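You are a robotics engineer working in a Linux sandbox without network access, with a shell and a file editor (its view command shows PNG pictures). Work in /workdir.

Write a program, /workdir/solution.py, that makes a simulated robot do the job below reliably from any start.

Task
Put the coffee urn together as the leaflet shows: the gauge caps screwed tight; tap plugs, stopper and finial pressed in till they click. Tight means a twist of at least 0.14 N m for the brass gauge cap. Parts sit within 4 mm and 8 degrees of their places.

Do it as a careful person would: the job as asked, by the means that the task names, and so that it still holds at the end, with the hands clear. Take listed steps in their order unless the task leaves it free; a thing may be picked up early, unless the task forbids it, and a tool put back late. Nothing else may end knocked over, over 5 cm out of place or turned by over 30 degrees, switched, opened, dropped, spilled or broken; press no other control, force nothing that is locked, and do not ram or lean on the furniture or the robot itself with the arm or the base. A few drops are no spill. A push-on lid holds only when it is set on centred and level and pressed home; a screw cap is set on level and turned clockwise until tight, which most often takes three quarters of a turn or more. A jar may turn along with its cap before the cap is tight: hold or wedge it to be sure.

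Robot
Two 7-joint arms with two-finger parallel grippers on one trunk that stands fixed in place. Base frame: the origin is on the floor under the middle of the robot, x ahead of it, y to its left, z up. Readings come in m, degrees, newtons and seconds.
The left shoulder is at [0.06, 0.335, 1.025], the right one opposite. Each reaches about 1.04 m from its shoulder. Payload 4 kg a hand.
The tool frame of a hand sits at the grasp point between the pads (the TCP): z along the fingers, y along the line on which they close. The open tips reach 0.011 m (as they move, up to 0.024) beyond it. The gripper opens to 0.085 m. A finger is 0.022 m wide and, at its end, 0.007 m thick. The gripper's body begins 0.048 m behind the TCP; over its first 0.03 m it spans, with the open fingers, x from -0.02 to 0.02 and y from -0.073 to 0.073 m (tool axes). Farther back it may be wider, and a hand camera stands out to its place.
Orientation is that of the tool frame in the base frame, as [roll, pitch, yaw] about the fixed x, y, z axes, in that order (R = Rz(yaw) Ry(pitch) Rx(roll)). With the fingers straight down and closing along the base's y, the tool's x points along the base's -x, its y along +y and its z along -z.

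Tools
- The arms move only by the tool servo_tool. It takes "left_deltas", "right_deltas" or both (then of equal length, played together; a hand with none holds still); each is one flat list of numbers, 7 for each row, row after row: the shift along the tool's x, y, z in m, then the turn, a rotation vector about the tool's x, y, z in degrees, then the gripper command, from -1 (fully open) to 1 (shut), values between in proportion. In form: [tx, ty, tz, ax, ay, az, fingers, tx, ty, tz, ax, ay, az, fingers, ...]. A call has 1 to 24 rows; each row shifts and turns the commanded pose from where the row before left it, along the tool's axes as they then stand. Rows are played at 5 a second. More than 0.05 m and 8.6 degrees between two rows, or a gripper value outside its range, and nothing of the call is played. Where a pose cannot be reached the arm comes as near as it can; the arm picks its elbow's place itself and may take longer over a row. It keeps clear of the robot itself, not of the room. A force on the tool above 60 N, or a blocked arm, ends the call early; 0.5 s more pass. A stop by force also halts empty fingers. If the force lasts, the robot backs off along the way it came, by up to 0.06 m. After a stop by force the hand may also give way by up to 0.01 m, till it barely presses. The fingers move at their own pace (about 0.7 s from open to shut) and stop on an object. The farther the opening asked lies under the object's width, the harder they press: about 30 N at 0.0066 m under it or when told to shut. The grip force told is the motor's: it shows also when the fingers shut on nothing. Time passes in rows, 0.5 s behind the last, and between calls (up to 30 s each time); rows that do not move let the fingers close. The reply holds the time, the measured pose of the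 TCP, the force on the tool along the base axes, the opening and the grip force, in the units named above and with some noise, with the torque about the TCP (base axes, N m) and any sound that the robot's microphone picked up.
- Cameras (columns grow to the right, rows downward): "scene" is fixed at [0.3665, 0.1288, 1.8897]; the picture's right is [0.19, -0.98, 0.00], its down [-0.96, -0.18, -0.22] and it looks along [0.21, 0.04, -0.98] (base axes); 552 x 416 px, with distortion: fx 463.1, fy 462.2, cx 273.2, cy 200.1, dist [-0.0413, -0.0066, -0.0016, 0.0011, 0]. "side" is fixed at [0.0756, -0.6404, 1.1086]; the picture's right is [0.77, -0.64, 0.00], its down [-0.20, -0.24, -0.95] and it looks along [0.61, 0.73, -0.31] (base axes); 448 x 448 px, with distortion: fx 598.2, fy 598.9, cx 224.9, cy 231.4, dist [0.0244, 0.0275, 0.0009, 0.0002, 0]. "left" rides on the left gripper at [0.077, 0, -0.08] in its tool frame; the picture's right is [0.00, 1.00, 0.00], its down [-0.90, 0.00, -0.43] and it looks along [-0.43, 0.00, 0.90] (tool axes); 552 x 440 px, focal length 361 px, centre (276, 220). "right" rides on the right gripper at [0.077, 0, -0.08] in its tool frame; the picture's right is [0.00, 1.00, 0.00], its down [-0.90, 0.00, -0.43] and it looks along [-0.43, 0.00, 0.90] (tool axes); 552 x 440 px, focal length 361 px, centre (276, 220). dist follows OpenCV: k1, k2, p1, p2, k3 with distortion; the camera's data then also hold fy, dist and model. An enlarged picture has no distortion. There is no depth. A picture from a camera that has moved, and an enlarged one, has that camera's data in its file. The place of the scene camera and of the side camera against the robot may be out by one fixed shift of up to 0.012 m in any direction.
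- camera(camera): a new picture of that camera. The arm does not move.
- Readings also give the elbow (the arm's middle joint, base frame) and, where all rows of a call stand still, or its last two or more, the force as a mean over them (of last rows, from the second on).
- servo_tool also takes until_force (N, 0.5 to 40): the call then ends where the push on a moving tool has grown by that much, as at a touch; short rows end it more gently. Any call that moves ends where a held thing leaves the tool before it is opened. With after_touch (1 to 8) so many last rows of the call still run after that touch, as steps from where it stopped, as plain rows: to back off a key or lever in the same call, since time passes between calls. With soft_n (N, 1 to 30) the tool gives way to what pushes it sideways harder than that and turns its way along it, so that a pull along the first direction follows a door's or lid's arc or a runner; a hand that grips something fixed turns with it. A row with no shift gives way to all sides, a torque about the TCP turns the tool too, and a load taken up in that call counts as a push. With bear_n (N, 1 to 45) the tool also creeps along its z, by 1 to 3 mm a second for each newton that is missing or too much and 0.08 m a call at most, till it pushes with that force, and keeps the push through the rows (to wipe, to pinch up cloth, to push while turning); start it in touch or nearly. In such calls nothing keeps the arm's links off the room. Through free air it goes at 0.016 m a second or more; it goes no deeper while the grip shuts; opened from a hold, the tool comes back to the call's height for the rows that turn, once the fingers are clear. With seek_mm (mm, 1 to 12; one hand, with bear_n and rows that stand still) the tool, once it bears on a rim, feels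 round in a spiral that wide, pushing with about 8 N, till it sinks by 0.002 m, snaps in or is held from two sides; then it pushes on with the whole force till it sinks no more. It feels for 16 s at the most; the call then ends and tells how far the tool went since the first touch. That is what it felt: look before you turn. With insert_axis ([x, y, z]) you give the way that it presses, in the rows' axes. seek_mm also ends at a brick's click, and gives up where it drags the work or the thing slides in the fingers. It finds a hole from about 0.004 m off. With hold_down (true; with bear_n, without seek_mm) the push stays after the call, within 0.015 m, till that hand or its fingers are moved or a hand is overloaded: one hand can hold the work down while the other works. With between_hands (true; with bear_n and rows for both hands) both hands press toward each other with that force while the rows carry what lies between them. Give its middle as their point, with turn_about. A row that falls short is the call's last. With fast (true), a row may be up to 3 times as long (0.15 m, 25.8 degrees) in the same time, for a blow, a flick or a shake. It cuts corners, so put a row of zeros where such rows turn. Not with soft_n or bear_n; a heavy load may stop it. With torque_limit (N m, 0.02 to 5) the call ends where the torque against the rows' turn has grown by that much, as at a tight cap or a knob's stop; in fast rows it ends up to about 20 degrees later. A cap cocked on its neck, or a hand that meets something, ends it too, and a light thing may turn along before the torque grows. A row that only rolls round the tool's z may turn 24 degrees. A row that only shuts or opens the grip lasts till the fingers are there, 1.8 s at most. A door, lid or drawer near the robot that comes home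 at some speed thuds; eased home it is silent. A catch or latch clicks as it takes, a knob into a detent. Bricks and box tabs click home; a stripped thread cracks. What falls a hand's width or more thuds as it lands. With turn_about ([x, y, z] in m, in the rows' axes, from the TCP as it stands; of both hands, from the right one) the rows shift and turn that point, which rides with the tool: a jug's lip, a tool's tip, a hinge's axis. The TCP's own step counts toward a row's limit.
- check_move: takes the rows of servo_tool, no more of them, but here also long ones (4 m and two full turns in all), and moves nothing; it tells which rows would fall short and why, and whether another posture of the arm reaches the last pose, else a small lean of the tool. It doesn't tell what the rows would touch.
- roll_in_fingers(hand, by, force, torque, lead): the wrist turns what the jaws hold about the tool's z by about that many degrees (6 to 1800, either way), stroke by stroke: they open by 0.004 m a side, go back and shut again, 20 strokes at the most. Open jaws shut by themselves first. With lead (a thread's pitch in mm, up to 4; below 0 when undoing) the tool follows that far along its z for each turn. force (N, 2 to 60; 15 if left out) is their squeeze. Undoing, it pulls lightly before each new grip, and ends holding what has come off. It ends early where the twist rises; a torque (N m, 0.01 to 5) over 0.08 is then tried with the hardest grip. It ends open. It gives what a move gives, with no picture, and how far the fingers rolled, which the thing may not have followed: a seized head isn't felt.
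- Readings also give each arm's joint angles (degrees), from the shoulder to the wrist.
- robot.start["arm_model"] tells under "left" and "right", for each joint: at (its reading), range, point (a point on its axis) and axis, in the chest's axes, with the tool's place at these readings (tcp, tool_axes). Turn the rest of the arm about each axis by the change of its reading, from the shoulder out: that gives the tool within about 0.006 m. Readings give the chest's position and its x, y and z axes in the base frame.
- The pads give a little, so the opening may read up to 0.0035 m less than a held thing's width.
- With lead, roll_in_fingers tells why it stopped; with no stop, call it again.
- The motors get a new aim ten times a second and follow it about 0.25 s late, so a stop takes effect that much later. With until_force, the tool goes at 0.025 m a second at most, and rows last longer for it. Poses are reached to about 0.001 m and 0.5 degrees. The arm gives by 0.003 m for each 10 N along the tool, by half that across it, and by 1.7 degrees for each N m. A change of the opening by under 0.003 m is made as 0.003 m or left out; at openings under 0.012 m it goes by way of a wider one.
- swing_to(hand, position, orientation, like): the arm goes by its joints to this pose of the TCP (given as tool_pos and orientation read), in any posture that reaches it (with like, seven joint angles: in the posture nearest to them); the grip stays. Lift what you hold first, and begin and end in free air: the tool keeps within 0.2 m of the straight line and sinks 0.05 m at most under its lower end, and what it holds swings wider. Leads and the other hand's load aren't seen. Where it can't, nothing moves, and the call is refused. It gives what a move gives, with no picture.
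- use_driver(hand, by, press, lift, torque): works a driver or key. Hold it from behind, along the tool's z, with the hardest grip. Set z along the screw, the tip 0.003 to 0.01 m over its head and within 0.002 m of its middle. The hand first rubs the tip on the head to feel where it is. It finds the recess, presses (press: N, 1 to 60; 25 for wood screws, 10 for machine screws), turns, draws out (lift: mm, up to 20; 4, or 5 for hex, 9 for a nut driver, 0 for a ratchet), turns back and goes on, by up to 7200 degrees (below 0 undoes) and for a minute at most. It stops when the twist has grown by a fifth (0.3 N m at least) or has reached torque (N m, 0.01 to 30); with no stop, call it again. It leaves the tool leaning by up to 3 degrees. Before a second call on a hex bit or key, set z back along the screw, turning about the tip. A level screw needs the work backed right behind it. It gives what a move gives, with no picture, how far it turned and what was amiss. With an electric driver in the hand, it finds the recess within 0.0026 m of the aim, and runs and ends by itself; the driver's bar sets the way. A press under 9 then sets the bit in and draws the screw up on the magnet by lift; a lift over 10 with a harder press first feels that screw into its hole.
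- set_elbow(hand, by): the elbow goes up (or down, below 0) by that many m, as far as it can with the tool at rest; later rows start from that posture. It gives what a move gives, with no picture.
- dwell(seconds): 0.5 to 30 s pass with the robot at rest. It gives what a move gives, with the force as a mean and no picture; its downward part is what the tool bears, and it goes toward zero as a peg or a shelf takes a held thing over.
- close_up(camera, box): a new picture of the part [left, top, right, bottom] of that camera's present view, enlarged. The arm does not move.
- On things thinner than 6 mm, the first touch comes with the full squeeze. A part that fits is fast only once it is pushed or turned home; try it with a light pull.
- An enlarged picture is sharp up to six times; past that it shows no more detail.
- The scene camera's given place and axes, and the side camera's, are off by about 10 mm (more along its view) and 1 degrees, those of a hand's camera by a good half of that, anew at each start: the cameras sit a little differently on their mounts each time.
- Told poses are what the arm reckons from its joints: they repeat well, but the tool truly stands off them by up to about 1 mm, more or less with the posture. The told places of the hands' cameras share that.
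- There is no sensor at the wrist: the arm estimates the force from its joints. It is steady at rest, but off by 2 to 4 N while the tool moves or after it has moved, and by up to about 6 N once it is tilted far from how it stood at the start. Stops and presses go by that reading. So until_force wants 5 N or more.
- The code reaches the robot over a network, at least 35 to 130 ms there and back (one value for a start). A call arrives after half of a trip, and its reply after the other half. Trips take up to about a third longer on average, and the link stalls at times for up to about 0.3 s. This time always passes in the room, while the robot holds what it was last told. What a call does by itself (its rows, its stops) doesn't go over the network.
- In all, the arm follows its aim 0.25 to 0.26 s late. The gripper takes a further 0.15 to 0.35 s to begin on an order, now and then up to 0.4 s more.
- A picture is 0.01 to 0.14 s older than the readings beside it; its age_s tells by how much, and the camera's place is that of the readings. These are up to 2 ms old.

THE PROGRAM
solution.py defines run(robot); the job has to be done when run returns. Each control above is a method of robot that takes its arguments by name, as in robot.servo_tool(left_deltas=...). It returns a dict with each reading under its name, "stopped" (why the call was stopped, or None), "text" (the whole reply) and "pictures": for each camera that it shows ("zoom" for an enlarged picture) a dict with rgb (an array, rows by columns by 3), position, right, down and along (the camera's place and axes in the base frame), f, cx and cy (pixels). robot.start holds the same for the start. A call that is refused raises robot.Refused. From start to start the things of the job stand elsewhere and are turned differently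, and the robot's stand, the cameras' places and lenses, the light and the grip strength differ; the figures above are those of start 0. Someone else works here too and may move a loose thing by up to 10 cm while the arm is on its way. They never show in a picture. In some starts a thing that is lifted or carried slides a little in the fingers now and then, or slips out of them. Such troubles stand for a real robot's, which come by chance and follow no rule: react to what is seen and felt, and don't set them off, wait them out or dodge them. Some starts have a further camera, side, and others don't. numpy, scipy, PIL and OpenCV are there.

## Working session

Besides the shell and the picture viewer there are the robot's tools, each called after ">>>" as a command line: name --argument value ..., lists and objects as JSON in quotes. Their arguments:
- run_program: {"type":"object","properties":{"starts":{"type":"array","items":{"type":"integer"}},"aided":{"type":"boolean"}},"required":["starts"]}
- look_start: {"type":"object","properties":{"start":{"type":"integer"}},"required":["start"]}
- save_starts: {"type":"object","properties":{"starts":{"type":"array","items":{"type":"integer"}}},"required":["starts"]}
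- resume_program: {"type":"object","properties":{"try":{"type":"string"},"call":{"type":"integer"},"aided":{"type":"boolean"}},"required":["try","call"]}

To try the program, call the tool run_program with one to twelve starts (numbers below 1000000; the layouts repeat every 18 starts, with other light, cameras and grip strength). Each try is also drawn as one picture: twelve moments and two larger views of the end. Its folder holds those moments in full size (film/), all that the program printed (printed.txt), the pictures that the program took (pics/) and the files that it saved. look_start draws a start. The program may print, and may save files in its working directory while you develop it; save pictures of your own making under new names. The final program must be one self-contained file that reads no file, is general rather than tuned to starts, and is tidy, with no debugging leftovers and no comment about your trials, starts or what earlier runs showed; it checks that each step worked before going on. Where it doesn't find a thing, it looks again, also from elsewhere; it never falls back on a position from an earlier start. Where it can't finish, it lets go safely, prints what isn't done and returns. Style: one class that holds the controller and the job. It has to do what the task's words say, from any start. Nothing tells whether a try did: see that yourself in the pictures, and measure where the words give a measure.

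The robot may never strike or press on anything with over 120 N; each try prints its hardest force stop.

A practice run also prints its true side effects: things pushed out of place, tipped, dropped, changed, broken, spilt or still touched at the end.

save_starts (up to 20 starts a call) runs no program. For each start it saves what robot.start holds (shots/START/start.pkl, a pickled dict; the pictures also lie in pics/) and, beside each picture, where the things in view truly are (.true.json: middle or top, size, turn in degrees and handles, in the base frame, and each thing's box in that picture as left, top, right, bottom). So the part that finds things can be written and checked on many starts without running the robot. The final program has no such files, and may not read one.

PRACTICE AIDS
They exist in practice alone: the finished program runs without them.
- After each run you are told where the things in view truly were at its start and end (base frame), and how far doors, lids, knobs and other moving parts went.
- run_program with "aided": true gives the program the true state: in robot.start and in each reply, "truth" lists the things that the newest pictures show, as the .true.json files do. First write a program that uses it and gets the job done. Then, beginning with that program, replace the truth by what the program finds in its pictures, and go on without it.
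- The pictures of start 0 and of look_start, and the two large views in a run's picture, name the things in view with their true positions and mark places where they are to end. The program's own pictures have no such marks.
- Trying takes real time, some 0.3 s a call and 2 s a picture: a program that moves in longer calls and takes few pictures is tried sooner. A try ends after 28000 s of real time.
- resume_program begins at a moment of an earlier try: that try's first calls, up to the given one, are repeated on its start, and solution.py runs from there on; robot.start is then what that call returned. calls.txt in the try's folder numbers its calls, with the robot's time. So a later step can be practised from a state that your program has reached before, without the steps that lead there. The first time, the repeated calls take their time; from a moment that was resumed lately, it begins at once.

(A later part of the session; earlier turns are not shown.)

```bash
cd /workdir; grep ^REC runs/079_*/out.txt | head -150; cat /tmp/v1.py | head -60
```

```text
runs/079_start122/out.txt:REC now {'gauge': 0, 'err': [-0.0, -0.5], 'e0': [0.6, -0.2], 'ez': np.float64(2.1), 'w': 17.1, 'g': 1.7, 'held': (11, 13), 'free': (9, 23), 'end': (9, 23)}
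runs/079_start122/out.txt:REC w12 {'gauge': 0, 'err': [-0.7, 0.7], 'e0': [-0.3, 0.4], 'ez': np.float64(6.5), 'w': 16.5, 'g': 0.0, 'held': (8, 50), 'free': (8, 50), 'end': (8, 50)}
runs/079_start122/out.txt:REC w12n {'gauge': 0, 'err': [-0.4, 0.0], 'e0': [-0.0, 1.0], 'ez': np.float64(6.0), 'w': 15.6, 'g': 0.6, 'held': (7, 59), 'free': (6, 63), 'end': (6, 63)}
runs/079_start122/out.txt:REC now {'gauge': 1, 'err': [-0.6, 0.5], 'e0': [0.2, -1.2], 'ez': np.float64(0.5), 'w': 18.9, 'g': 10.2, 'held': (5, 5), 'free': (0, 0), 'end': (0, 0)}
runs/079_start122/out.txt:REC w12 {'gauge': 1, 'err': [-0.4, 0.1], 'e0': [-0.1, 0.3], 'ez': np.float64(0.6), 'w': 18.0, 'g': 5.4, 'held': (1, 4), 'free': (0, 0), 'end': (0, 0)}
runs/079_start122/out.txt:REC w12n {'gauge': 1, 'err': [0.1, 0.6], 'e0': [-0.1, -0.3], 'ez': np.float64(0.4), 'w': 18.0, 'g': 13.1, 'held': (3, 3), 'free': (0, 0), 'end': (0, 0)}
runs/079_start122/out.txt:REC w18 {'gauge': 1, 'err': [0.2, 0.6], 'e0': [-0.3, 0.1], 'ez': np.float64(4.6), 'w': 18.0, 'g': 8.5, 'held': (1, 0), 'free': (0, 0), 'end': (0, 0)}
runs/079_start122/out.txt:REC now {'gauge': 0, 'err': [-1.0, -0.5], 'e0': [-0.8, 0.7], 'ez': np.float64(4.9), 'w': 16.5, 'g': 1.0, 'held': (6, 63), 'free': (6, 70), 'end': (6, 70)}
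runs/079_start122/out.txt:REC w12 {'gauge': 0, 'err': [-0.5, 0.0], 'e0': [0.1, 0.3], 'ez': np.float64(5.3), 'w': 16.8, 'g': 0.6, 'held': (6, 65), 'free': (6, 66), 'end': (6, 66)}
runs/079_start122/out.txt:REC w12n {'gauge': 0, 'err': [-0.0, 0.1], 'e0': [-0.6, -0.3], 'ez': np.float64(5.1), 'w': 15.9, 'g': 2.8, 'held': (5, 70), 'free': (6, 69), 'end': (6, 69)}
runs/079_start122/out.txt:REC w18 {'gauge': 0, 'err': [0.3, -0.4], 'e0': [-0.3, 0.2], 'ez': np.float64(8.5), 'w': 18.3, 'g': 8.6, 'held': (8, 12), 'free': (7, 11), 'end': (7, 11)}
runs/079_start122/out.txt:REC now {'gauge': 1, 'err': [-0.5, 0.2], 'e0': [0.0, -0.2], 'ez': np.float64(3.9), 'w': 18.0, 'g': 6.0, 'held': (3, 10), 'free': (0, 0), 'end': (0, 0)}
runs/079_start122/out.txt:REC w12 {'gauge': 1, 'err': [0.3, 0.0], 'e0': [0.1, 0.0], 'ez': np.float64(4.1), 'w': 18.0, 'g': 6.3, 'held': (1, 0), 'free': (0, 0), 'end': (0, 0)}
runs/079_start122/out.txt:REC w18 {'gauge': 1, 'err': [0.6, 0.4], 'e0': [-0.1, 0.2], 'ez': np.float64(4.0), 'w': 18.0, 'g': 8.3, 'held': (1, 0), 'free': (0, 0), 'end': (0, 0)}
runs/079_start122/out.txt:REC now {'gauge': 0, 'err': [0.1, -0.3], 'e0': [1.0, -0.1], 'ez': np.float64(1.8), 'w': 18.0, 'g': 5.5, 'held': (8, 15), 'free': (8, 15), 'end': (8, 15)}
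runs/079_start122/out.txt:REC w12 {'gauge': 0, 'err': [0.3, 0.5], 'e0': [-0.6, 0.0], 'ez': np.float64(-0.1), 'w': 18.0, 'g': 5.1, 'held': (7, 6), 'free': (6, 8), 'end': (6, 8)}
runs/079_start122/out.txt:REC w12n {'gauge': 0, 'err': [0.1, 0.8], 'e0': [0.0, -0.0], 'ez': np.float64(0.4), 'w': 18.0, 'g': 8.5, 'held': (11, 13), 'free': (9, 30), 'end': (9, 30)}
runs/079_start122/out.txt:REC w18 {'gauge': 0, 'err': [-0.5, -0.2], 'e0': [-0.2, -0.4], 'ez': np.float64(4.0), 'w': 18.3, 'g': 7.9, 'held': (1, 0), 'free': (0, 0), 'end': (0, 0)}
runs/079_start122/out.txt:REC now {'gauge': 1, 'err': [0.1, 0.4], 'e0': [0.2, 0.3], 'ez': np.float64(-0.2), 'w': 18.9, 'g': 7.1, 'held': (1, 2), 'free': (0, 0), 'end': (0, 0)}
runs/079_start122/out.txt:REC w12 {'gauge': 1, 'err': [-0.0, 0.6], 'e0': [-0.0, -0.0], 'ez': np.float64(-0.5), 'w': 18.0, 'g': 9.2, 'held': (2, 1), 'free': (0, 0), 'end': (0, 0)}
runs/079_start122/out.txt:REC w12n {'gauge': 1, 'err': [-0.1, 0.2], 'e0': [0.2, -0.2], 'ez': np.float64(3.5), 'w': 16.5, 'g': 6.2, 'held': (9, 2), 'free': (0, 0), 'end': (0, 0)}
runs/079_start122/out.txt:REC w18 {'gauge': 1, 'err': [0.6, -0.3], 'e0': [0.6, 0.0], 'ez': np.float64(3.3), 'w': 18.0, 'g': 8.5, 'held': (1, 0), 'free': (0, 0), 'end': (0, 0)}
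runs/079_start122/out.txt:REC now {'gauge': 0, 'err': [-0.0, 0.4], 'e0': [-0.5, -0.2], 'ez': np.float64(-0.0), 'w': 18.0, 'g': 6.2, 'held': (6, 3), 'free': (0, 0), 'end': (0, 0)}
runs/079_start122/out.txt:REC w12 {'gauge': 0, 'err': [0.7, -0.5], 'e0': [0.3, 0.2], 'ez': np.float64(5.1), 'w': 18.9, 'g': 9.4, 'held': (1, 3), 'free': (0, 0), 'end': (0, 0)}
runs/079_start122/out.txt:REC w12n {'gauge': 0, 'err': [0.2, -0.4], 'e0': [0.3, -0.5], 'ez': np.float64(5.1), 'w': 18.3, 'g': 12.3, 'held': (1, 7), 'free': (0, 0), 'end': (0, 0)}
runs/079_start122/out.txt:REC w18 {'gauge': 0, 'err': [0.7, 0.4], 'e0': [0.2, -0.4], 'ez': np.float64(3.2), 'w': 18.0, 'g': 5.1, 'held': (0, 0), 'free': (0, 0), 'end': (0, 0)}
runs/079_start122/out.txt:REC now {'gauge': 1, 'err': [-0.2, 1.2], 'e0': [0.5, 0.4], 'ez': np.float64(0.4), 'w': 18.3, 'g': 6.7, 'held': (1, 3), 'free': (0, 0), 'end': (0, 0)}
runs/079_start128/out.txt:REC now {'gauge': 0, 'err': [0.0, -0.2], 'e0': [-0.7, -0.2], 'ez': np.float64(5.7), 'w': 18.2, 'g': 7.5, 'held': (8, 24), 'free': (8, 24), 'end': (8, 24)}
runs/079_start128/out.txt:REC w12 {'gauge': 0, 'err': [-0.1, -0.2], 'e0': [0.2, 0.7], 'ez': np.float64(3.3), 'w': 18.2, 'g': 6.8, 'held': (0, 0), 'free': (0, 0), 'end': (0, 0)}
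runs/079_start128/out.txt:REC w12n {'gauge': 0, 'err': [-0.2, -0.2], 'e0': [0.3, 0.4], 'ez': np.float64(5.2), 'w': 18.2, 'g': 10.0, 'held': (1, 4), 'free': (0, 0), 'end': (0, 0)}
runs/079_start128/out.txt:REC w18 {'gauge': 0, 'err': [0.6, 0.1], 'e0': [0.8, -0.6], 'ez': np.float64(9.4), 'w': 18.2, 'g': 3.6, 'held': (8, 29), 'free': (8, 27), 'end': (8, 27)}
runs/079_start128/out.txt:REC now {'gauge': 1, 'err': [-0.3, -0.7], 'e0': [0.1, -0.5], 'ez': np.float64(5.2), 'w': 17.5, 'g': 1.8, 'held': (0, 0), 'free': (0, 0), 'end': (0, 0)}
runs/079_start128/out.txt:REC w12 {'gauge': 1, 'err': [0.5, 0.2], 'e0': [0.2, -0.1], 'ez': np.float64(1.2), 'w': 18.2, 'g': 5.5, 'held': (1, 3), 'free': (0, 0), 'end': (0, 0)}
runs/079_start128/out.txt:REC w12n {'gauge': 1, 'err': [-0.2, 0.3], 'e0': [-0.3, -0.2], 'ez': np.float64(4.0), 'w': 18.5, 'g': 12.2, 'held': (2, 7), 'free': (0, 0), 'end': (0, 0)}
runs/079_start128/out.txt:REC w18 {'gauge': 1, 'err': [1.2, 0.1], 'e0': [-0.1, -0.1], 'ez': np.float64(2.5), 'w': 18.2, 'g': 5.7, 'held': (1, 0), 'free': (0, 0), 'end': (0, 0)}
runs/079_start128/out.txt:REC now {'gauge': 0, 'err': [0.4, -0.0], 'e0': [-0.6, 0.1], 'ez': np.float64(0.6), 'w': 18.2, 'g': 7.7, 'held': (1, 3), 'free': (0, 0), 'end': (0, 0)}
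runs/079_start128/out.txt:REC w12 {'gauge': 0, 'err': [0.4, 0.7], 'e0': [-0.5, -0.2], 'ez': np.float64(2.5), 'w': 18.2, 'g': 5.5, 'held': (0, 0), 'free': (0, 0), 'end': (0, 0)}
runs/079_start128/out.txt:REC w12n {'gauge': 0, 'err': [-0.5, 0.4], 'e0': [-0.9, 0.7], 'ez': np.float64(1.4), 'w': 18.2, 'g': 11.5, 'held': (5, 10), 'free': (0, 0), 'end': (0, 0)}
runs/079_start128/out.txt:REC w18 {'gauge': 0, 'err': [-0.9, -0.1], 'e0': [-0.3, -0.7], 'ez': np.float64(4.7), 'w': 18.2, 'g': 7.0, 'held': (8, 31), 'free': (8, 31), 'end': (8, 31)}
runs/079_start128/out.txt:REC now {'gauge': 1, 'err': [0.2, 0.6], 'e0': [0.5, -0.6], 'ez': np.float64(3.2), 'w': 18.2, 'g': 6.4, 'held': (0, 0), 'free': (0, 0), 'end': (0, 0)}
runs/079_start128/out.txt:REC w12 {'gauge': 1, 'err': [-0.1, 0.7], 'e0': [0.4, -0.2], 'ez': np.float64(2.4), 'w': 18.2, 'g': 5.7, 'held': (1, 0), 'free': (0, 0), 'end': (0, 0)}
runs/079_start128/out.txt:REC w12n {'gauge': 1, 'err': [0.1, 1.0], 'e0': [-0.8, 0.2], 'ez': np.float64(0.3), 'w': 18.2, 'g': 12.3, 'held': (3, 1), 'free': (0, 0), 'end': (0, 0)}
runs/079_start128/out.txt:REC w18 {'gauge': 1, 'err': [-0.2, -0.8], 'e0': [0.8, 0.1], 'ez': np.float64(-0.6), 'w': 18.2, 'g': 5.4, 'held': (1, 1), 'free': (0, 0), 'end': (0, 0)}
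runs/079_start128/out.txt:REC now {'gauge': 0, 'err': [-0.0, 0.2], 'e0': [0.4, -0.2], 'ez': np.float64(-0.2), 'w': 18.5, 'g': 8.9, 'held': (1, 2), 'free': (0, 0), 'end': (0, 0)}
runs/079_start128/out.txt:REC w12 {'gauge': 0, 'err': [0.9, 0.4], 'e0': [0.2, -0.0], 'ez': np.float64(1.1), 'w': 18.2, 'g': 7.2, 'held': (5, 1), 'free': (1, 0), 'end': (1, 0)}
runs/079_start128/out.txt:REC w12n {'gauge': 0, 'err': [-0.6, -0.1], 'e0': [-0.1, 0.1], 'ez': np.float64(1.8), 'w': 18.2, 'g': 10.1, 'held': (5, 9), 'free': (4, 8), 'end': (4, 8)}
runs/079_start128/out.txt:REC w18 {'gauge': 0, 'err': [0.6, -0.2], 'e0': [-0.2, 0.1], 'ez': np.float64(2.2), 'w': 18.2, 'g': 7.1, 'held': (1, 0), 'free': (0, 0), 'end': (0, 0)}
runs/079_start128/out.txt:REC now {'gauge': 1, 'err': [-0.8, 0.8], 'e0': [-0.2, 0.3], 'ez': np.float64(1.3), 'w': 18.5, 'g': 6.5, 'held': (1, 1), 'free': (0, 0), 'end': (0, 0)}
runs/079_start128/out.txt:REC w12 {'gauge': 1, 'err': [0.0, 0.6], 'e0': [-0.2, -0.7], 'ez': np.float64(0.5), 'w': 18.5, 'g': 5.3, 'held': (1, 3), 'free': (0, 0), 'end': (0, 0)}
runs/079_start128/out.txt:REC w12n {'gauge': 1, 'err': [-0.8, 0.4], 'e0': [-0.1, -0.2], 'ez': np.float64(3.8), 'w': 17.5, 'g': 5.5, 'held': (12, 10), 'free': (8, 37), 'end': (8, 37)}
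runs/079_start128/out.txt:REC w18 {'gauge': 1, 'err': [-0.2, -0.2], 'e0': [0.4, 0.4], 'ez': np.float64(5.1), 'w': 18.2, 'g': 7.6, 'held': (2, 4), 'free': (0, 0), 'end': (0, 0)}
runs/079_start128/out.txt:REC now {'gauge': 0, 'err': [-0.4, -0.4], 'e0': [0.4, 0.3], 'ez': np.float64(0.9), 'w': 18.5, 'g': 5.9, 'held': (4, 6), 'free': (0, 0), 'end': (0, 0)}
runs/079_start128/out.txt:REC w12 {'gauge': 0, 'err': [0.3, -1.3], 'e0': [-0.4, -0.4], 'ez': np.float64(7.5), 'w': 17.5, 'g': 4.3, 'held': (8, 50), 'free': (8, 48), 'end': (8, 48)}
runs/079_start134/out.txt:REC now {'gauge': 0, 'err': [-0.4, 0.3], 'e0': [-1.4, 0.3], 'ez': np.float64(6.6), 'w': 17.9, 'g': 7.6, 'held': (8, 27), 'free': (8, 26), 'end': (8, 26)}
runs/079_start134/out.txt:REC w12 {'gauge': 0, 'err': [-0.9, 0.2], 'e0': [-0.2, 0.2], 'ez': np.float64(-0.8), 'w': 17.6, 'g': 3.7, 'held': (11, 1), 'free': (6, 14), 'end': (6, 14)}
runs/079_start134/out.txt:REC w12n {'gauge': 0, 'err': [0.3, -0.2], 'e0': [-0.1, -0.4], 'ez': np.float64(1.0), 'w': 18.2, 'g': 13.6, 'held': (1, 3), 'free': (0, 0), 'end': (0, 0)}
runs/079_start134/out.txt:REC w18 {'gauge': 0, 'err': [0.3, 0.4], 'e0': [0.2, -0.7], 'ez': np.float64(3.9), 'w': 17.9, 'g': 8.5, 'held': (0, 0), 'free': (0, 0), 'end': (0, 0)}
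runs/079_start134/out.txt:REC now {'gauge': 1, 'err': [-0.0, -0.2], 'e0': [0.5, 0.5], 'ez': np.float64(4.1), 'w': 17.9, 'g': 7.6, 'held': (8, 20), 'free': (8, 20), 'end': (8, 20)}
runs/079_start134/out.txt:REC w12 {'gauge': 1, 'err': [-0.3, -0.6], 'e0': [-0.1, 0.9], 'ez': np.float64(2.7), 'w': 17.9, 'g': 8.6, 'held': (1, 0), 'free': (0, 0), 'end': (0, 0)}
runs/079_start134/out.txt:REC w12n {'gauge': 1, 'err': [0.7, 0.4], 'e0': [0.0, 0.4], 'ez': np.float64(0.1), 'w': 17.9, 'g': 13.6, 'held': (2, 4), 'free': (0, 0), 'end': (0, 0)}
runs/079_start134/out.txt:REC w18 {'gauge': 1, 'err': [0.3, 1.0], 'e0': [0.0, -0.5], 'ez': np.float64(2.3), 'w': 18.2, 'g': 6.1, 'held': (1, 3), 'free': (0, 0), 'end': (0, 0)}
runs/079_start134/out.txt:REC now {'gauge': 0, 'err': [-0.2, 0.4], 'e0': [0.2, 0.6], 'ez': np.float64(9.8), 'w': 17.6, 'g': 0.8, 'held': (8, 25), 'free': (8, 24), 'end': (8, 24)}
runs/079_start134/out.txt:REC w12 {'gauge': 0, 'err': [-0.4, 1.1], 'e0': [0.3, 0.7], 'ez': np.float64(0.8), 'w': 18.9, 'g': 12.7, 'held': (1, 6), 'free': (0, 0), 'end': (0, 0)}
runs/079_start134/out.txt:REC w12n {'gauge': 0, 'err': [-0.1, 0.5], 'e0': [-0.7, 0.4], 'ez': np.float64(1.8), 'w': 17.9, 'g': 13.2, 'held': (4, 8), 'free': (4, 7), 'end': (4, 7)}
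runs/079_start134/out.txt:REC w18 {'gauge': 0, 'err': [0.1, -0.9], 'e0': [0.5, 0.1], 'ez': np.float64(8.7), 'w': 17.6, 'g': 3.3, 'held': (8, 34), 'free': (8, 33), 'end': (8, 33)}
runs/079_start134/out.txt:REC now {'gauge': 1, 'err': [0.2, 0.6], 'e0': [0.1, 0.2], 'ez': np.float64(0.3), 'w': 16.6, 'g': 2.1, 'held': (11, 13), 'free': (8, 20), 'end': (8, 20)}
runs/079_start134/out.txt:REC w12 {'gauge': 1, 'err': [0.5, 0.2], 'e0': [-0.2, 0.3], 'ez': np.float64(1.6), 'w': 17.9, 'g': 6.2, 'held': (1, 3), 'free': (0, 0), 'end': (0, 0)}
runs/079_start134/out.txt:REC w12n {'gauge': 1, 'err': [-0.6, -0.2], 'e0': [-0.3, -0.6], 'ez': np.float64(4.4), 'w': 17.9, 'g': 13.1, 'held': (6, 11), 'free': (6, 10), 'end': (6, 10)}
runs/079_start134/out.txt:REC w18 {'gauge': 1, 'err': [-0.2, 0.4], 'e0': [0.0, -0.0], 'ez': np.float64(1.5), 'w': 18.2, 'g': 6.8, 'held': (2, 6), 'free': (0, 0), 'end': (0, 0)}
runs/079_start134/out.txt:REC now {'gauge': 0, 'err': [0.6, -0.6], 'e0': [0.3, 0.7], 'ez': np.float64(1.9), 'w': 18.2, 'g': 5.8, 'held': (1, 3), 'free': (0, 0), 'end': (0, 0)}
runs/079_start134/out.txt:REC w12 {'gauge': 0, 'err': [0.5, -0.5], 'e0': [-0.5, 0.4], 'ez': np.float64(3.2), 'w': 17.9, 'g': 7.8, 'held': (1, 0), 'free': (0, 0), 'end': (0, 0)}
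runs/079_start134/out.txt:REC w12n {'gauge': 0, 'err': [0.6, -0.4], 'e0': [0.2, -0.0], 'ez': np.float64(0.7), 'w': 17.9, 'g': 15.9, 'held': (4, 3), 'free': (0, 0), 'end': (0, 0)}
runs/079_start134/out.txt:REC w18 {'gauge': 0, 'err': [0.4, 0.7], 'e0': [0.0, -0.2], 'ez': np.float64(1.6), 'w': 17.9, 'g': 8.3, 'held': (1, 1), 'free': (0, 0), 'end': (0, 0)}
runs/079_start134/out.txt:REC now {'gauge': 1, 'err': [0.6, 0.0], 'e0': [0.9, 0.1], 'ez': np.float64(-0.5), 'w': 17.6, 'g': 3.3, 'held': (10, 8), 'free': (8, 16), 'end': (8, 16)}
runs/079_start134/out.txt:REC w12 {'gauge': 1, 'err': [-0.1, 0.1], 'e0': [0.5, -0.6], 'ez': np.float64(0.9), 'w': 17.9, 'g': 8.6, 'held': (1, 5), 'free': (0, 0), 'end': (0, 0)}
runs/079_start134/out.txt:REC w12n {'gauge': 1, 'err': [0.1, -0.1], 'e0': [0.7, -0.0], 'ez': np.float64(-0.3), 'w': 17.9, 'g': 13.0, 'held': (2, 3), 'free': (0, 0), 'end': (0, 0)}
runs/079_start134/out.txt:REC w18 {'gauge': 1, 'err': [0.1, -0.1], 'e0': [-0.2, -0.6], 'ez': np.float64(2.9), 'w': 17.9, 'g': 5.7, 'held': (0, 0), 'free': (0, 0), 'end': (0, 0)}
runs/079_start134/out.txt:REC now {'gauge': 0, 'err': [0.0, 0.1], 'e0': [0.7, 0.3], 'ez': np.float64(2.9), 'w': 18.2, 'g': 8.2, 'held': (1, 0), 'free': (0, 0), 'end': (0, 0)}
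runs/079_start134/out.txt:REC w12 {'gauge': 0, 'err': [0.5, -0.5], 'e0': [-0.1, -0.5], 'ez': np.float64(-1.8), 'w': 18.9, 'g': 10.7, 'held': (1, 0), 'free': (0, 0), 'end': (0, 0)}
runs/079_start159/out.txt:REC now {'gauge': 0, 'err': [0.2, 0.0], 'e0': [-0.5, 0.0], 'ez': np.float64(3.0), 'w': 17.9, 'g': 5.9, 'held': (1, 0), 'free': (0, 0), 'end': (0, 0)}
runs/079_start159/out.txt:REC w12 {'gauge': 0, 'err': [-0.2, -0.7], 'e0': [0.8, 0.3], 'ez': np.float64(3.3), 'w': 17.9, 'g': 5.3, 'held': (1, 0), 'free': (0, 0), 'end': (0, 0)}
runs/079_start159/out.txt:REC w12n {'gauge': 0, 'err': [-0.3, 0.2], 'e0': [0.5, 0.1], 'ez': np.float64(3.8), 'w': 18.2, 'g': 10.8, 'held': (2, 9), 'free': (0, 0), 'end': (0, 0)}
runs/079_start159/out.txt:REC w18 {'gauge': 0, 'err': [-0.1, -0.0], 'e0': [0.1, 0.0], 'ez': np.float64(-0.0), 'w': 17.9, 'g': 4.7, 'held': (1, 1), 'free': (0, 0), 'end': (0, 0)}
runs/079_start159/out.txt:REC now {'gauge': 1, 'err': [0.3, 0.5], 'e0': [0.0, 0.0], 'ez': np.float64(4.4), 'w': 18.2, 'g': 6.2, 'held': (8, 21), 'free': (8, 20), 'end': (8, 20)}
runs/079_start159/out.txt:REC w12 {'gauge': 1, 'err': [1.0, 0.7], 'e0': [0.3, 0.2], 'ez': np.float64(3.6), 'w': 18.9, 'g': 6.2, 'held': (8, 29), 'free': (8, 28), 'end': (8, 28)}
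runs/079_start159/out.txt:REC w12n {'gauge': 1, 'err': [-0.5, -0.0], 'e0': [0.4, -0.1], 'ez': np.float64(2.4), 'w': 17.9, 'g': 9.6, 'held': (5, 9), 'free': (5, 8), 'end': (5, 8)}
runs/079_start159/out.txt:REC w18 {'gauge': 1, 'err': [-0.1, 0.5], 'e0': [-0.5, -0.3], 'ez': np.float64(1.0), 'w': 17.9, 'g': 5.0, 'held': (1, 5), 'free': (0, 0), 'end': (0, 0)}
runs/079_start159/out.txt:REC now {'gauge': 0, 'err': [-0.4, -0.4], 'e0': [-0.2, 0.3], 'ez': np.float64(0.5), 'w': 17.9, 'g': 5.4, 'held': (1, 3), 'free': (0, 0), 'end': (0, 0)}
runs/079_start159/out.txt:REC w12 {'gauge': 0, 'err': [-0.9, -1.4], 'e0': [0.2, -0.4], 'ez': np.float64(4.1), 'w': 19.2, 'g': 6.8, 'held': (6, 64), 'free': (5, 90), 'end': (5, 90)}
runs/079_start159/out.txt:REC w12n {'gauge': 0, 'err': [0.1, 0.7], 'e0': [0.9, 0.4], 'ez': np.float64(9.1), 'w': 14.1, 'g': 2.6, 'held': (2, 88), 'free': (8, 44), 'end': (8, 44)}
runs/079_start159/out.txt:REC w18 {'gauge': 0, 'err': [-1.1, 0.3], 'e0': [-0.3, -0.1], 'ez': np.float64(2.9), 'w': 17.9, 'g': 5.8, 'held': (0, 0), 'free': (0, 0), 'end': (0, 0)}
runs/079_start159/out.txt:REC now {'gauge': 1, 'err': [0.1, 0.3], 'e0': [-0.4, -0.0], 'ez': np.float64(1.6), 'w': 17.9, 'g': 4.4, 'held': (0, 0), 'free': (0, 0), 'end': (0, 0)}
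runs/079_start159/out.txt:REC w12 {'gauge': 1, 'err': [0.3, -0.1], 'e0': [-0.3, -0.6], 'ez': np.float64(5.2), 'w': 17.9, 'g': 3.6, 'held': (1, 0), 'free': (0, 0), 'end': (0, 0)}
runs/079_start159/out.txt:REC w12n {'gauge': 1, 'err': [0.2, -0.4], 'e0': [0.9, -0.1], 'ez': np.float64(-0.9), 'w': 18.9, 'g': 12.4, 'held': (0, 0), 'free': (0, 0), 'end': (0, 0)}
runs/079_start159/out.txt:REC w18 {'gauge': 1, 'err': [-0.1, 1.0], 'e0': [-0.5, 0.1], 'ez': np.float64(3.2), 'w': 17.9, 'g': 6.0, 'held': (8, 19), 'free': (8, 18), 'end': (8, 18)}
runs/079_start179/out.txt:REC now {'gauge': 0, 'err': [1.0, 0.4], 'e0': [0.2, -0.4], 'ez': np.float64(6.4), 'w': 18.0, 'g': 7.1, 'held': (9, 33), 'free': (9, 33), 'end': (9, 33)}
runs/079_start179/out.txt:REC w12 {'gauge': 0, 'err': [0.1, -0.4], 'e0': [0.0, 0.3], 'ez': np.float64(0.1), 'w': 16.8, 'g': 1.5, 'held': (11, 10), 'free': (8, 18), 'end': (8, 18)}
runs/079_start179/out.txt:REC w12n {'gauge': 0, 'err': [-0.1, 0.0], 'e0': [0.3, 0.1], 'ez': np.float64(6.1), 'w': 18.0, 'g': 11.7, 'held': (1, 0), 'free': (0, 0), 'end': (0, 0)}
runs/079_start179/out.txt:REC w18 {'gauge': 0, 'err': [0.8, -0.6], 'e0': [0.1, -0.1], 'ez': np.float64(2.0), 'w': 18.0, 'g': 7.0, 'held': (0, 0), 'free': (0, 0), 'end': (0, 0)}
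runs/079_start179/out.txt:REC now {'gauge': 1, 'err': [0.2, 0.1], 'e0': [0.1, -0.5], 'ez': np.float64(3.6), 'w': 18.0, 'g': 9.9, 'held': (0, 0), 'free': (0, 0), 'end': (0, 0)}
runs/079_start179/out.txt:REC w12 {'gauge': 1, 'err': [-0.6, 0.2], 'e0': [-0.2, 0.5], 'ez': np.float64(3.5), 'w': 18.0, 'g': 7.6, 'held': (0, 0), 'free': (0, 0), 'end': (0, 0)}
runs/079_start179/out.txt:REC w12n {'gauge': 1, 'err': [-0.2, 0.5], 'e0': [-0.1, 0.5], 'ez': np.float64(-1.2), 'w': 18.3, 'g': 14.1, 'held': (1, 2), 'free': (0, 0), 'end': (0, 0)}
runs/079_start179/out.txt:REC w18 {'gauge': 1, 'err': [0.0, 0.2], 'e0': [0.1, -0.2], 'ez': np.float64(5.3), 'w': 17.1, 'g': 3.6, 'held': (1, 1), 'free': (0, 0), 'end': (0, 0)}
runs/079_start179/out.txt:REC now {'gauge': 0, 'err': [-0.0, 0.0], 'e0': [0.7, 0.0], 'ez': np.float64(5.5), 'w': 18.0, 'g': 7.0, 'held': (1, 0), 'free': (0, 0), 'end': (0, 0)}
runs/079_start179/out.txt:REC w12n {'gauge': 0, 'err': [-0.2, -0.9], 'e0': [0.5, -0.0], 'ez': np.float64(-2.7), 'w': 18.3, 'g': 11.3, 'held': (3, 2), 'free': (0, 0), 'end': (0, 0)}
runs/079_start179/out.txt:REC w18 {'gauge': 0, 'err': [-0.1, -0.3], 'e0': [-0.7, 0.2], 'ez': np.float64(0.6), 'w': 17.1, 'g': 0.1, 'held': (-190, 90), 'free': (-190, 90), 'end': (-190, 90)}
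runs/079_start200/out.txt:REC now {'gauge': 0, 'err': [1.0, 0.4], 'e0': [0.2, -0.2], 'ez': np.float64(2.4), 'w': 18.5, 'g': 4.7, 'held': (0, 0), 'free': (0, 0), 'end': (0, 0)}
runs/079_start200/out.txt:REC w12 {'gauge': 0, 'err': [0.1, -0.4], 'e0': [0.2, 0.0], 'ez': np.float64(3.2), 'w': 17.9, 'g': 4.3, 'held': (0, 0), 'free': (0, 0), 'end': (0, 0)}
runs/079_start200/out.txt:REC w18 {'gauge': 0, 'err': [-0.1, 0.0], 'e0': [-0.1, -0.3], 'ez': np.float64(6.1), 'w': 17.5, 'g': 2.3, 'held': (0, 0), 'free': (0, 0), 'end': (0, 0)}
runs/079_start200/out.txt:REC now {'gauge': 1, 'err': [0.8, -0.6], 'e0': [-0.1, -1.0], 'ez': np.float64(1.5), 'w': 18.5, 'g': 6.0, 'held': (1, 1), 'free': (0, 0), 'end': (0, 0)}
runs/079_start200/out.txt:REC w12 {'gauge': 1, 'err': [0.2, 0.1], 'e0': [0.8, -0.7], 'ez': np.float64(1.5), 'w': 17.9, 'g': 3.6, 'held': (8, 13), 'free': (8, 12), 'end': (8, 12)}
runs/079_start200/out.txt:REC w12n {'gauge': 1, 'err': [-0.6, 0.2], 'e0': [-0.2, 0.3], 'ez': np.float64(5.3), 'w': 17.9, 'g': 9.6, 'held': (8, 27), 'free': (9, 26), 'end': (9, 26)}
runs/079_start200/out.txt:REC w18 {'gauge': 1, 'err': [-0.2, 0.5], 'e0': [-0.1, -0.3], 'ez': np.float64(2.4), 'w': 17.9, 'g': 4.1, 'held': (1, 0), 'free': (0, 0), 'end': (0, 0)}
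runs/079_start200/out.txt:REC now {'gauge': 0, 'err': [0.0, 0.2], 'e0': [0.5, 0.3], 'ez': np.float64(3.5), 'w': 17.9, 'g': 3.8, 'held': (1, 0), 'free': (0, 0), 'end': (0, 0)}
runs/079_start200/out.txt:REC w12 {'gauge': 0, 'err': [-0.0, 0.0], 'e0': [0.0, 0.7], 'ez': np.float64(2.0), 'w': 17.9, 'g': 3.7, 'held': (0, 0), 'free': (0, 0), 'end': (0, 0)}
runs/079_start200/out.txt:REC w12n {'gauge': 0, 'err': [-0.2, -0.9], 'e0': [-0.3, 0.5], 'ez': np.float64(4.8), 'w': 17.9, 'g': 9.4, 'held': (5, 14), 'free': (5, 12), 'end': (5, 12)}
runs/079_start200/out.txt:REC w18 {'gauge': 0, 'err': [-0.1, -0.3], 'e0': [0.0, 0.2], 'ez': np.float64(4.2), 'w': 17.9, 'g': 4.2, 'held': (1, 0), 'free': (0, 0), 'end': (0, 0)}
runs/079_start200/out.txt:REC now {'gauge': 1, 'err': [0.3, 0.4], 'e0': [0.1, 0.4], 'ez': np.float64(0.7), 'w': 17.9, 'g': 4.0, 'held': (1, 4), 'free': (0, 0), 'end': (0, 0)}
runs/079_start200/out.txt:REC w12 {'gauge': 1, 'err': [-0.4, -0.4], 'e0': [-0.2, 0.2], 'ez': np.float64(1.4), 'w': 17.9, 'g': 3.7, 'held': (0, 0), 'free': (0, 0), 'end': (0, 0)}
runs/079_start200/out.txt:REC w12n {'gauge': 1, 'err': [0.1, 0.5], 'e0': [-0.3, -0.2], 'ez': np.float64(2.3), 'w': 18.5, 'g': 9.4, 'held': (4, 8), 'free': (0, 0), 'end': (0, 0)}
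runs/079_start200/out.txt:REC w18 {'gauge': 1, 'err': [0.4, 0.6], 'e0': [-0.0, 0.2], 'ez': np.float64(4.7), 'w': 18.5, 'g': 3.5, 'held': (1, 0), 'free': (0, 0), 'end': (0, 0)}
runs/079_start200/out.txt:REC now {'gauge': 0, 'err': [0.3, 0.1], 'e0': [-0.6, -0.1], 'ez': np.float64(2.1), 'w': 17.9, 'g': 3.8, 'held': (8, 22), 'free': (8, 21), 'end': (8, 21)}
runs/079_start200/out.txt:REC w12 {'gauge': 0, 'err': [0.2, 0.6], 'e0': [0.4, -0.2], 'ez': np.float64(2.4), 'w': 17.9, 'g': 4.3, 'held': (0, 0), 'free': (0, 0), 'end': (0, 0)}
runs/079_start200/out.txt:REC w12n {'gauge': 0, 'err': [-0.1, 0.4], 'e0': [0.2, -0.7], 'ez': np.float64(1.2), 'w': 17.9, 'g': 9.2, 'held': (1, 1), 'free': (0, 0), 'end': (0, 0)}
runs/079_start200/out.txt:REC w18 {'gauge': 0, 'err': [-0.4, 0.7], 'e0': [0.4, 0.1], 'ez': np.float64(3.0), 'w': 17.9, 'g': 4.0, 'held': (1, 0), 'free': (0, 0), 'end': (0, 0)}
runs/079_start200/out.txt:REC now {'gauge': 1, 'err': [0.3, 0.4], 'e0': [0.5, -0.5], 'ez': np.float64(2.5), 'w': 17.9, 'g': 3.5, 'held': (0, 0), 'free': (0, 0), 'end': (0, 0)}
runs/079_start200/out.txt:REC w12 {'gauge': 1, 'err': [0.6, -0.3], 'e0': [-0.2, 0.1], 'ez': np.float64(2.6), 'w': 17.9, 'g': 4.6, 'held': (0, 0), 'free': (0, 0), 'end': (0, 0)}
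runs/079_start200/out.txt:REC w12n {'gauge': 1, 'err': [-0.2, -0.5], 'e0': [0.5, 0.2], 'ez': np.float64(-0.2), 'w': 17.9, 'g': 8.9, 'held': (3, 3), 'free': (0, 0), 'end': (0, 0)}
runs/079_start200/out.txt:REC w18 {'gauge': 1, 'err': [0.6, 0.1], 'e0': [-0.2, 0.2], 'ez': np.float64(1.0), 'w': 18.5, 'g': 7.6, 'held': (1, 6), 'free': (0, 0), 'end': (0, 0)}
runs/079_start200/out.txt:REC now {'gauge': 0, 'err': [-0.0, -0.8], 'e0': [0.2, -0.2], 'ez': np.float64(2.8), 'w': 17.9, 'g': 4.1, 'held': (8, 47), 'free': (7, 55), 'end': (7, 55)}
runs/079_start200/out.txt:REC w12 {'gauge': 0, 'err': [-0.2, 0.1], 'e0': [0.0, 0.4], 'ez': np.float64(2.1), 'w': 17.9, 'g': 4.1, 'held': (0, 0), 'free': (0, 0), 'end': (0, 0)}
runs/079_start200/out.txt:REC w12n {'gauge': 0, 'err': [0.3, -0.0], 'e0': [0.3, -0.5], 'ez': np.float64(-0.1), 'w': 17.9, 'g': 9.2, 'held': (1, 1), 'free': (0, 0), 'end': (0, 0)}

EXP_TIME=800; SIGMA=0.5; KEEP=60; AFTER=None
VARIANTS={'now':dict(open=16.5,r=0),'w12':dict(open=16.5,r=1.2),'w12n':dict(open=15.5,r=1.2),'w18':dict(open=16.5,r=1.8)}
def SLIDE(self,seal,home,v):
    how,hand=HANDLING['seal'],seal.hand
    self.set_fingers(hand,v['open'])
    if v['r']:
        a=np.arange(1,49)*2*np.pi/8; r=v['r']*np.minimum(1,np.minimum(np.arange(1,49),np.arange(47,-1,-1))/3)
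        _play(self,hand,[shifted(home,(r[k]*np.cos(a[k]),r[k]*np.sin(a[k]),how.entry+0.5-5.5*(k+1)/48)) for k in range(48)],until_force=25)
    self.move(hand,shifted(home,UP*0.5),step=1.5,until_force=25)
```

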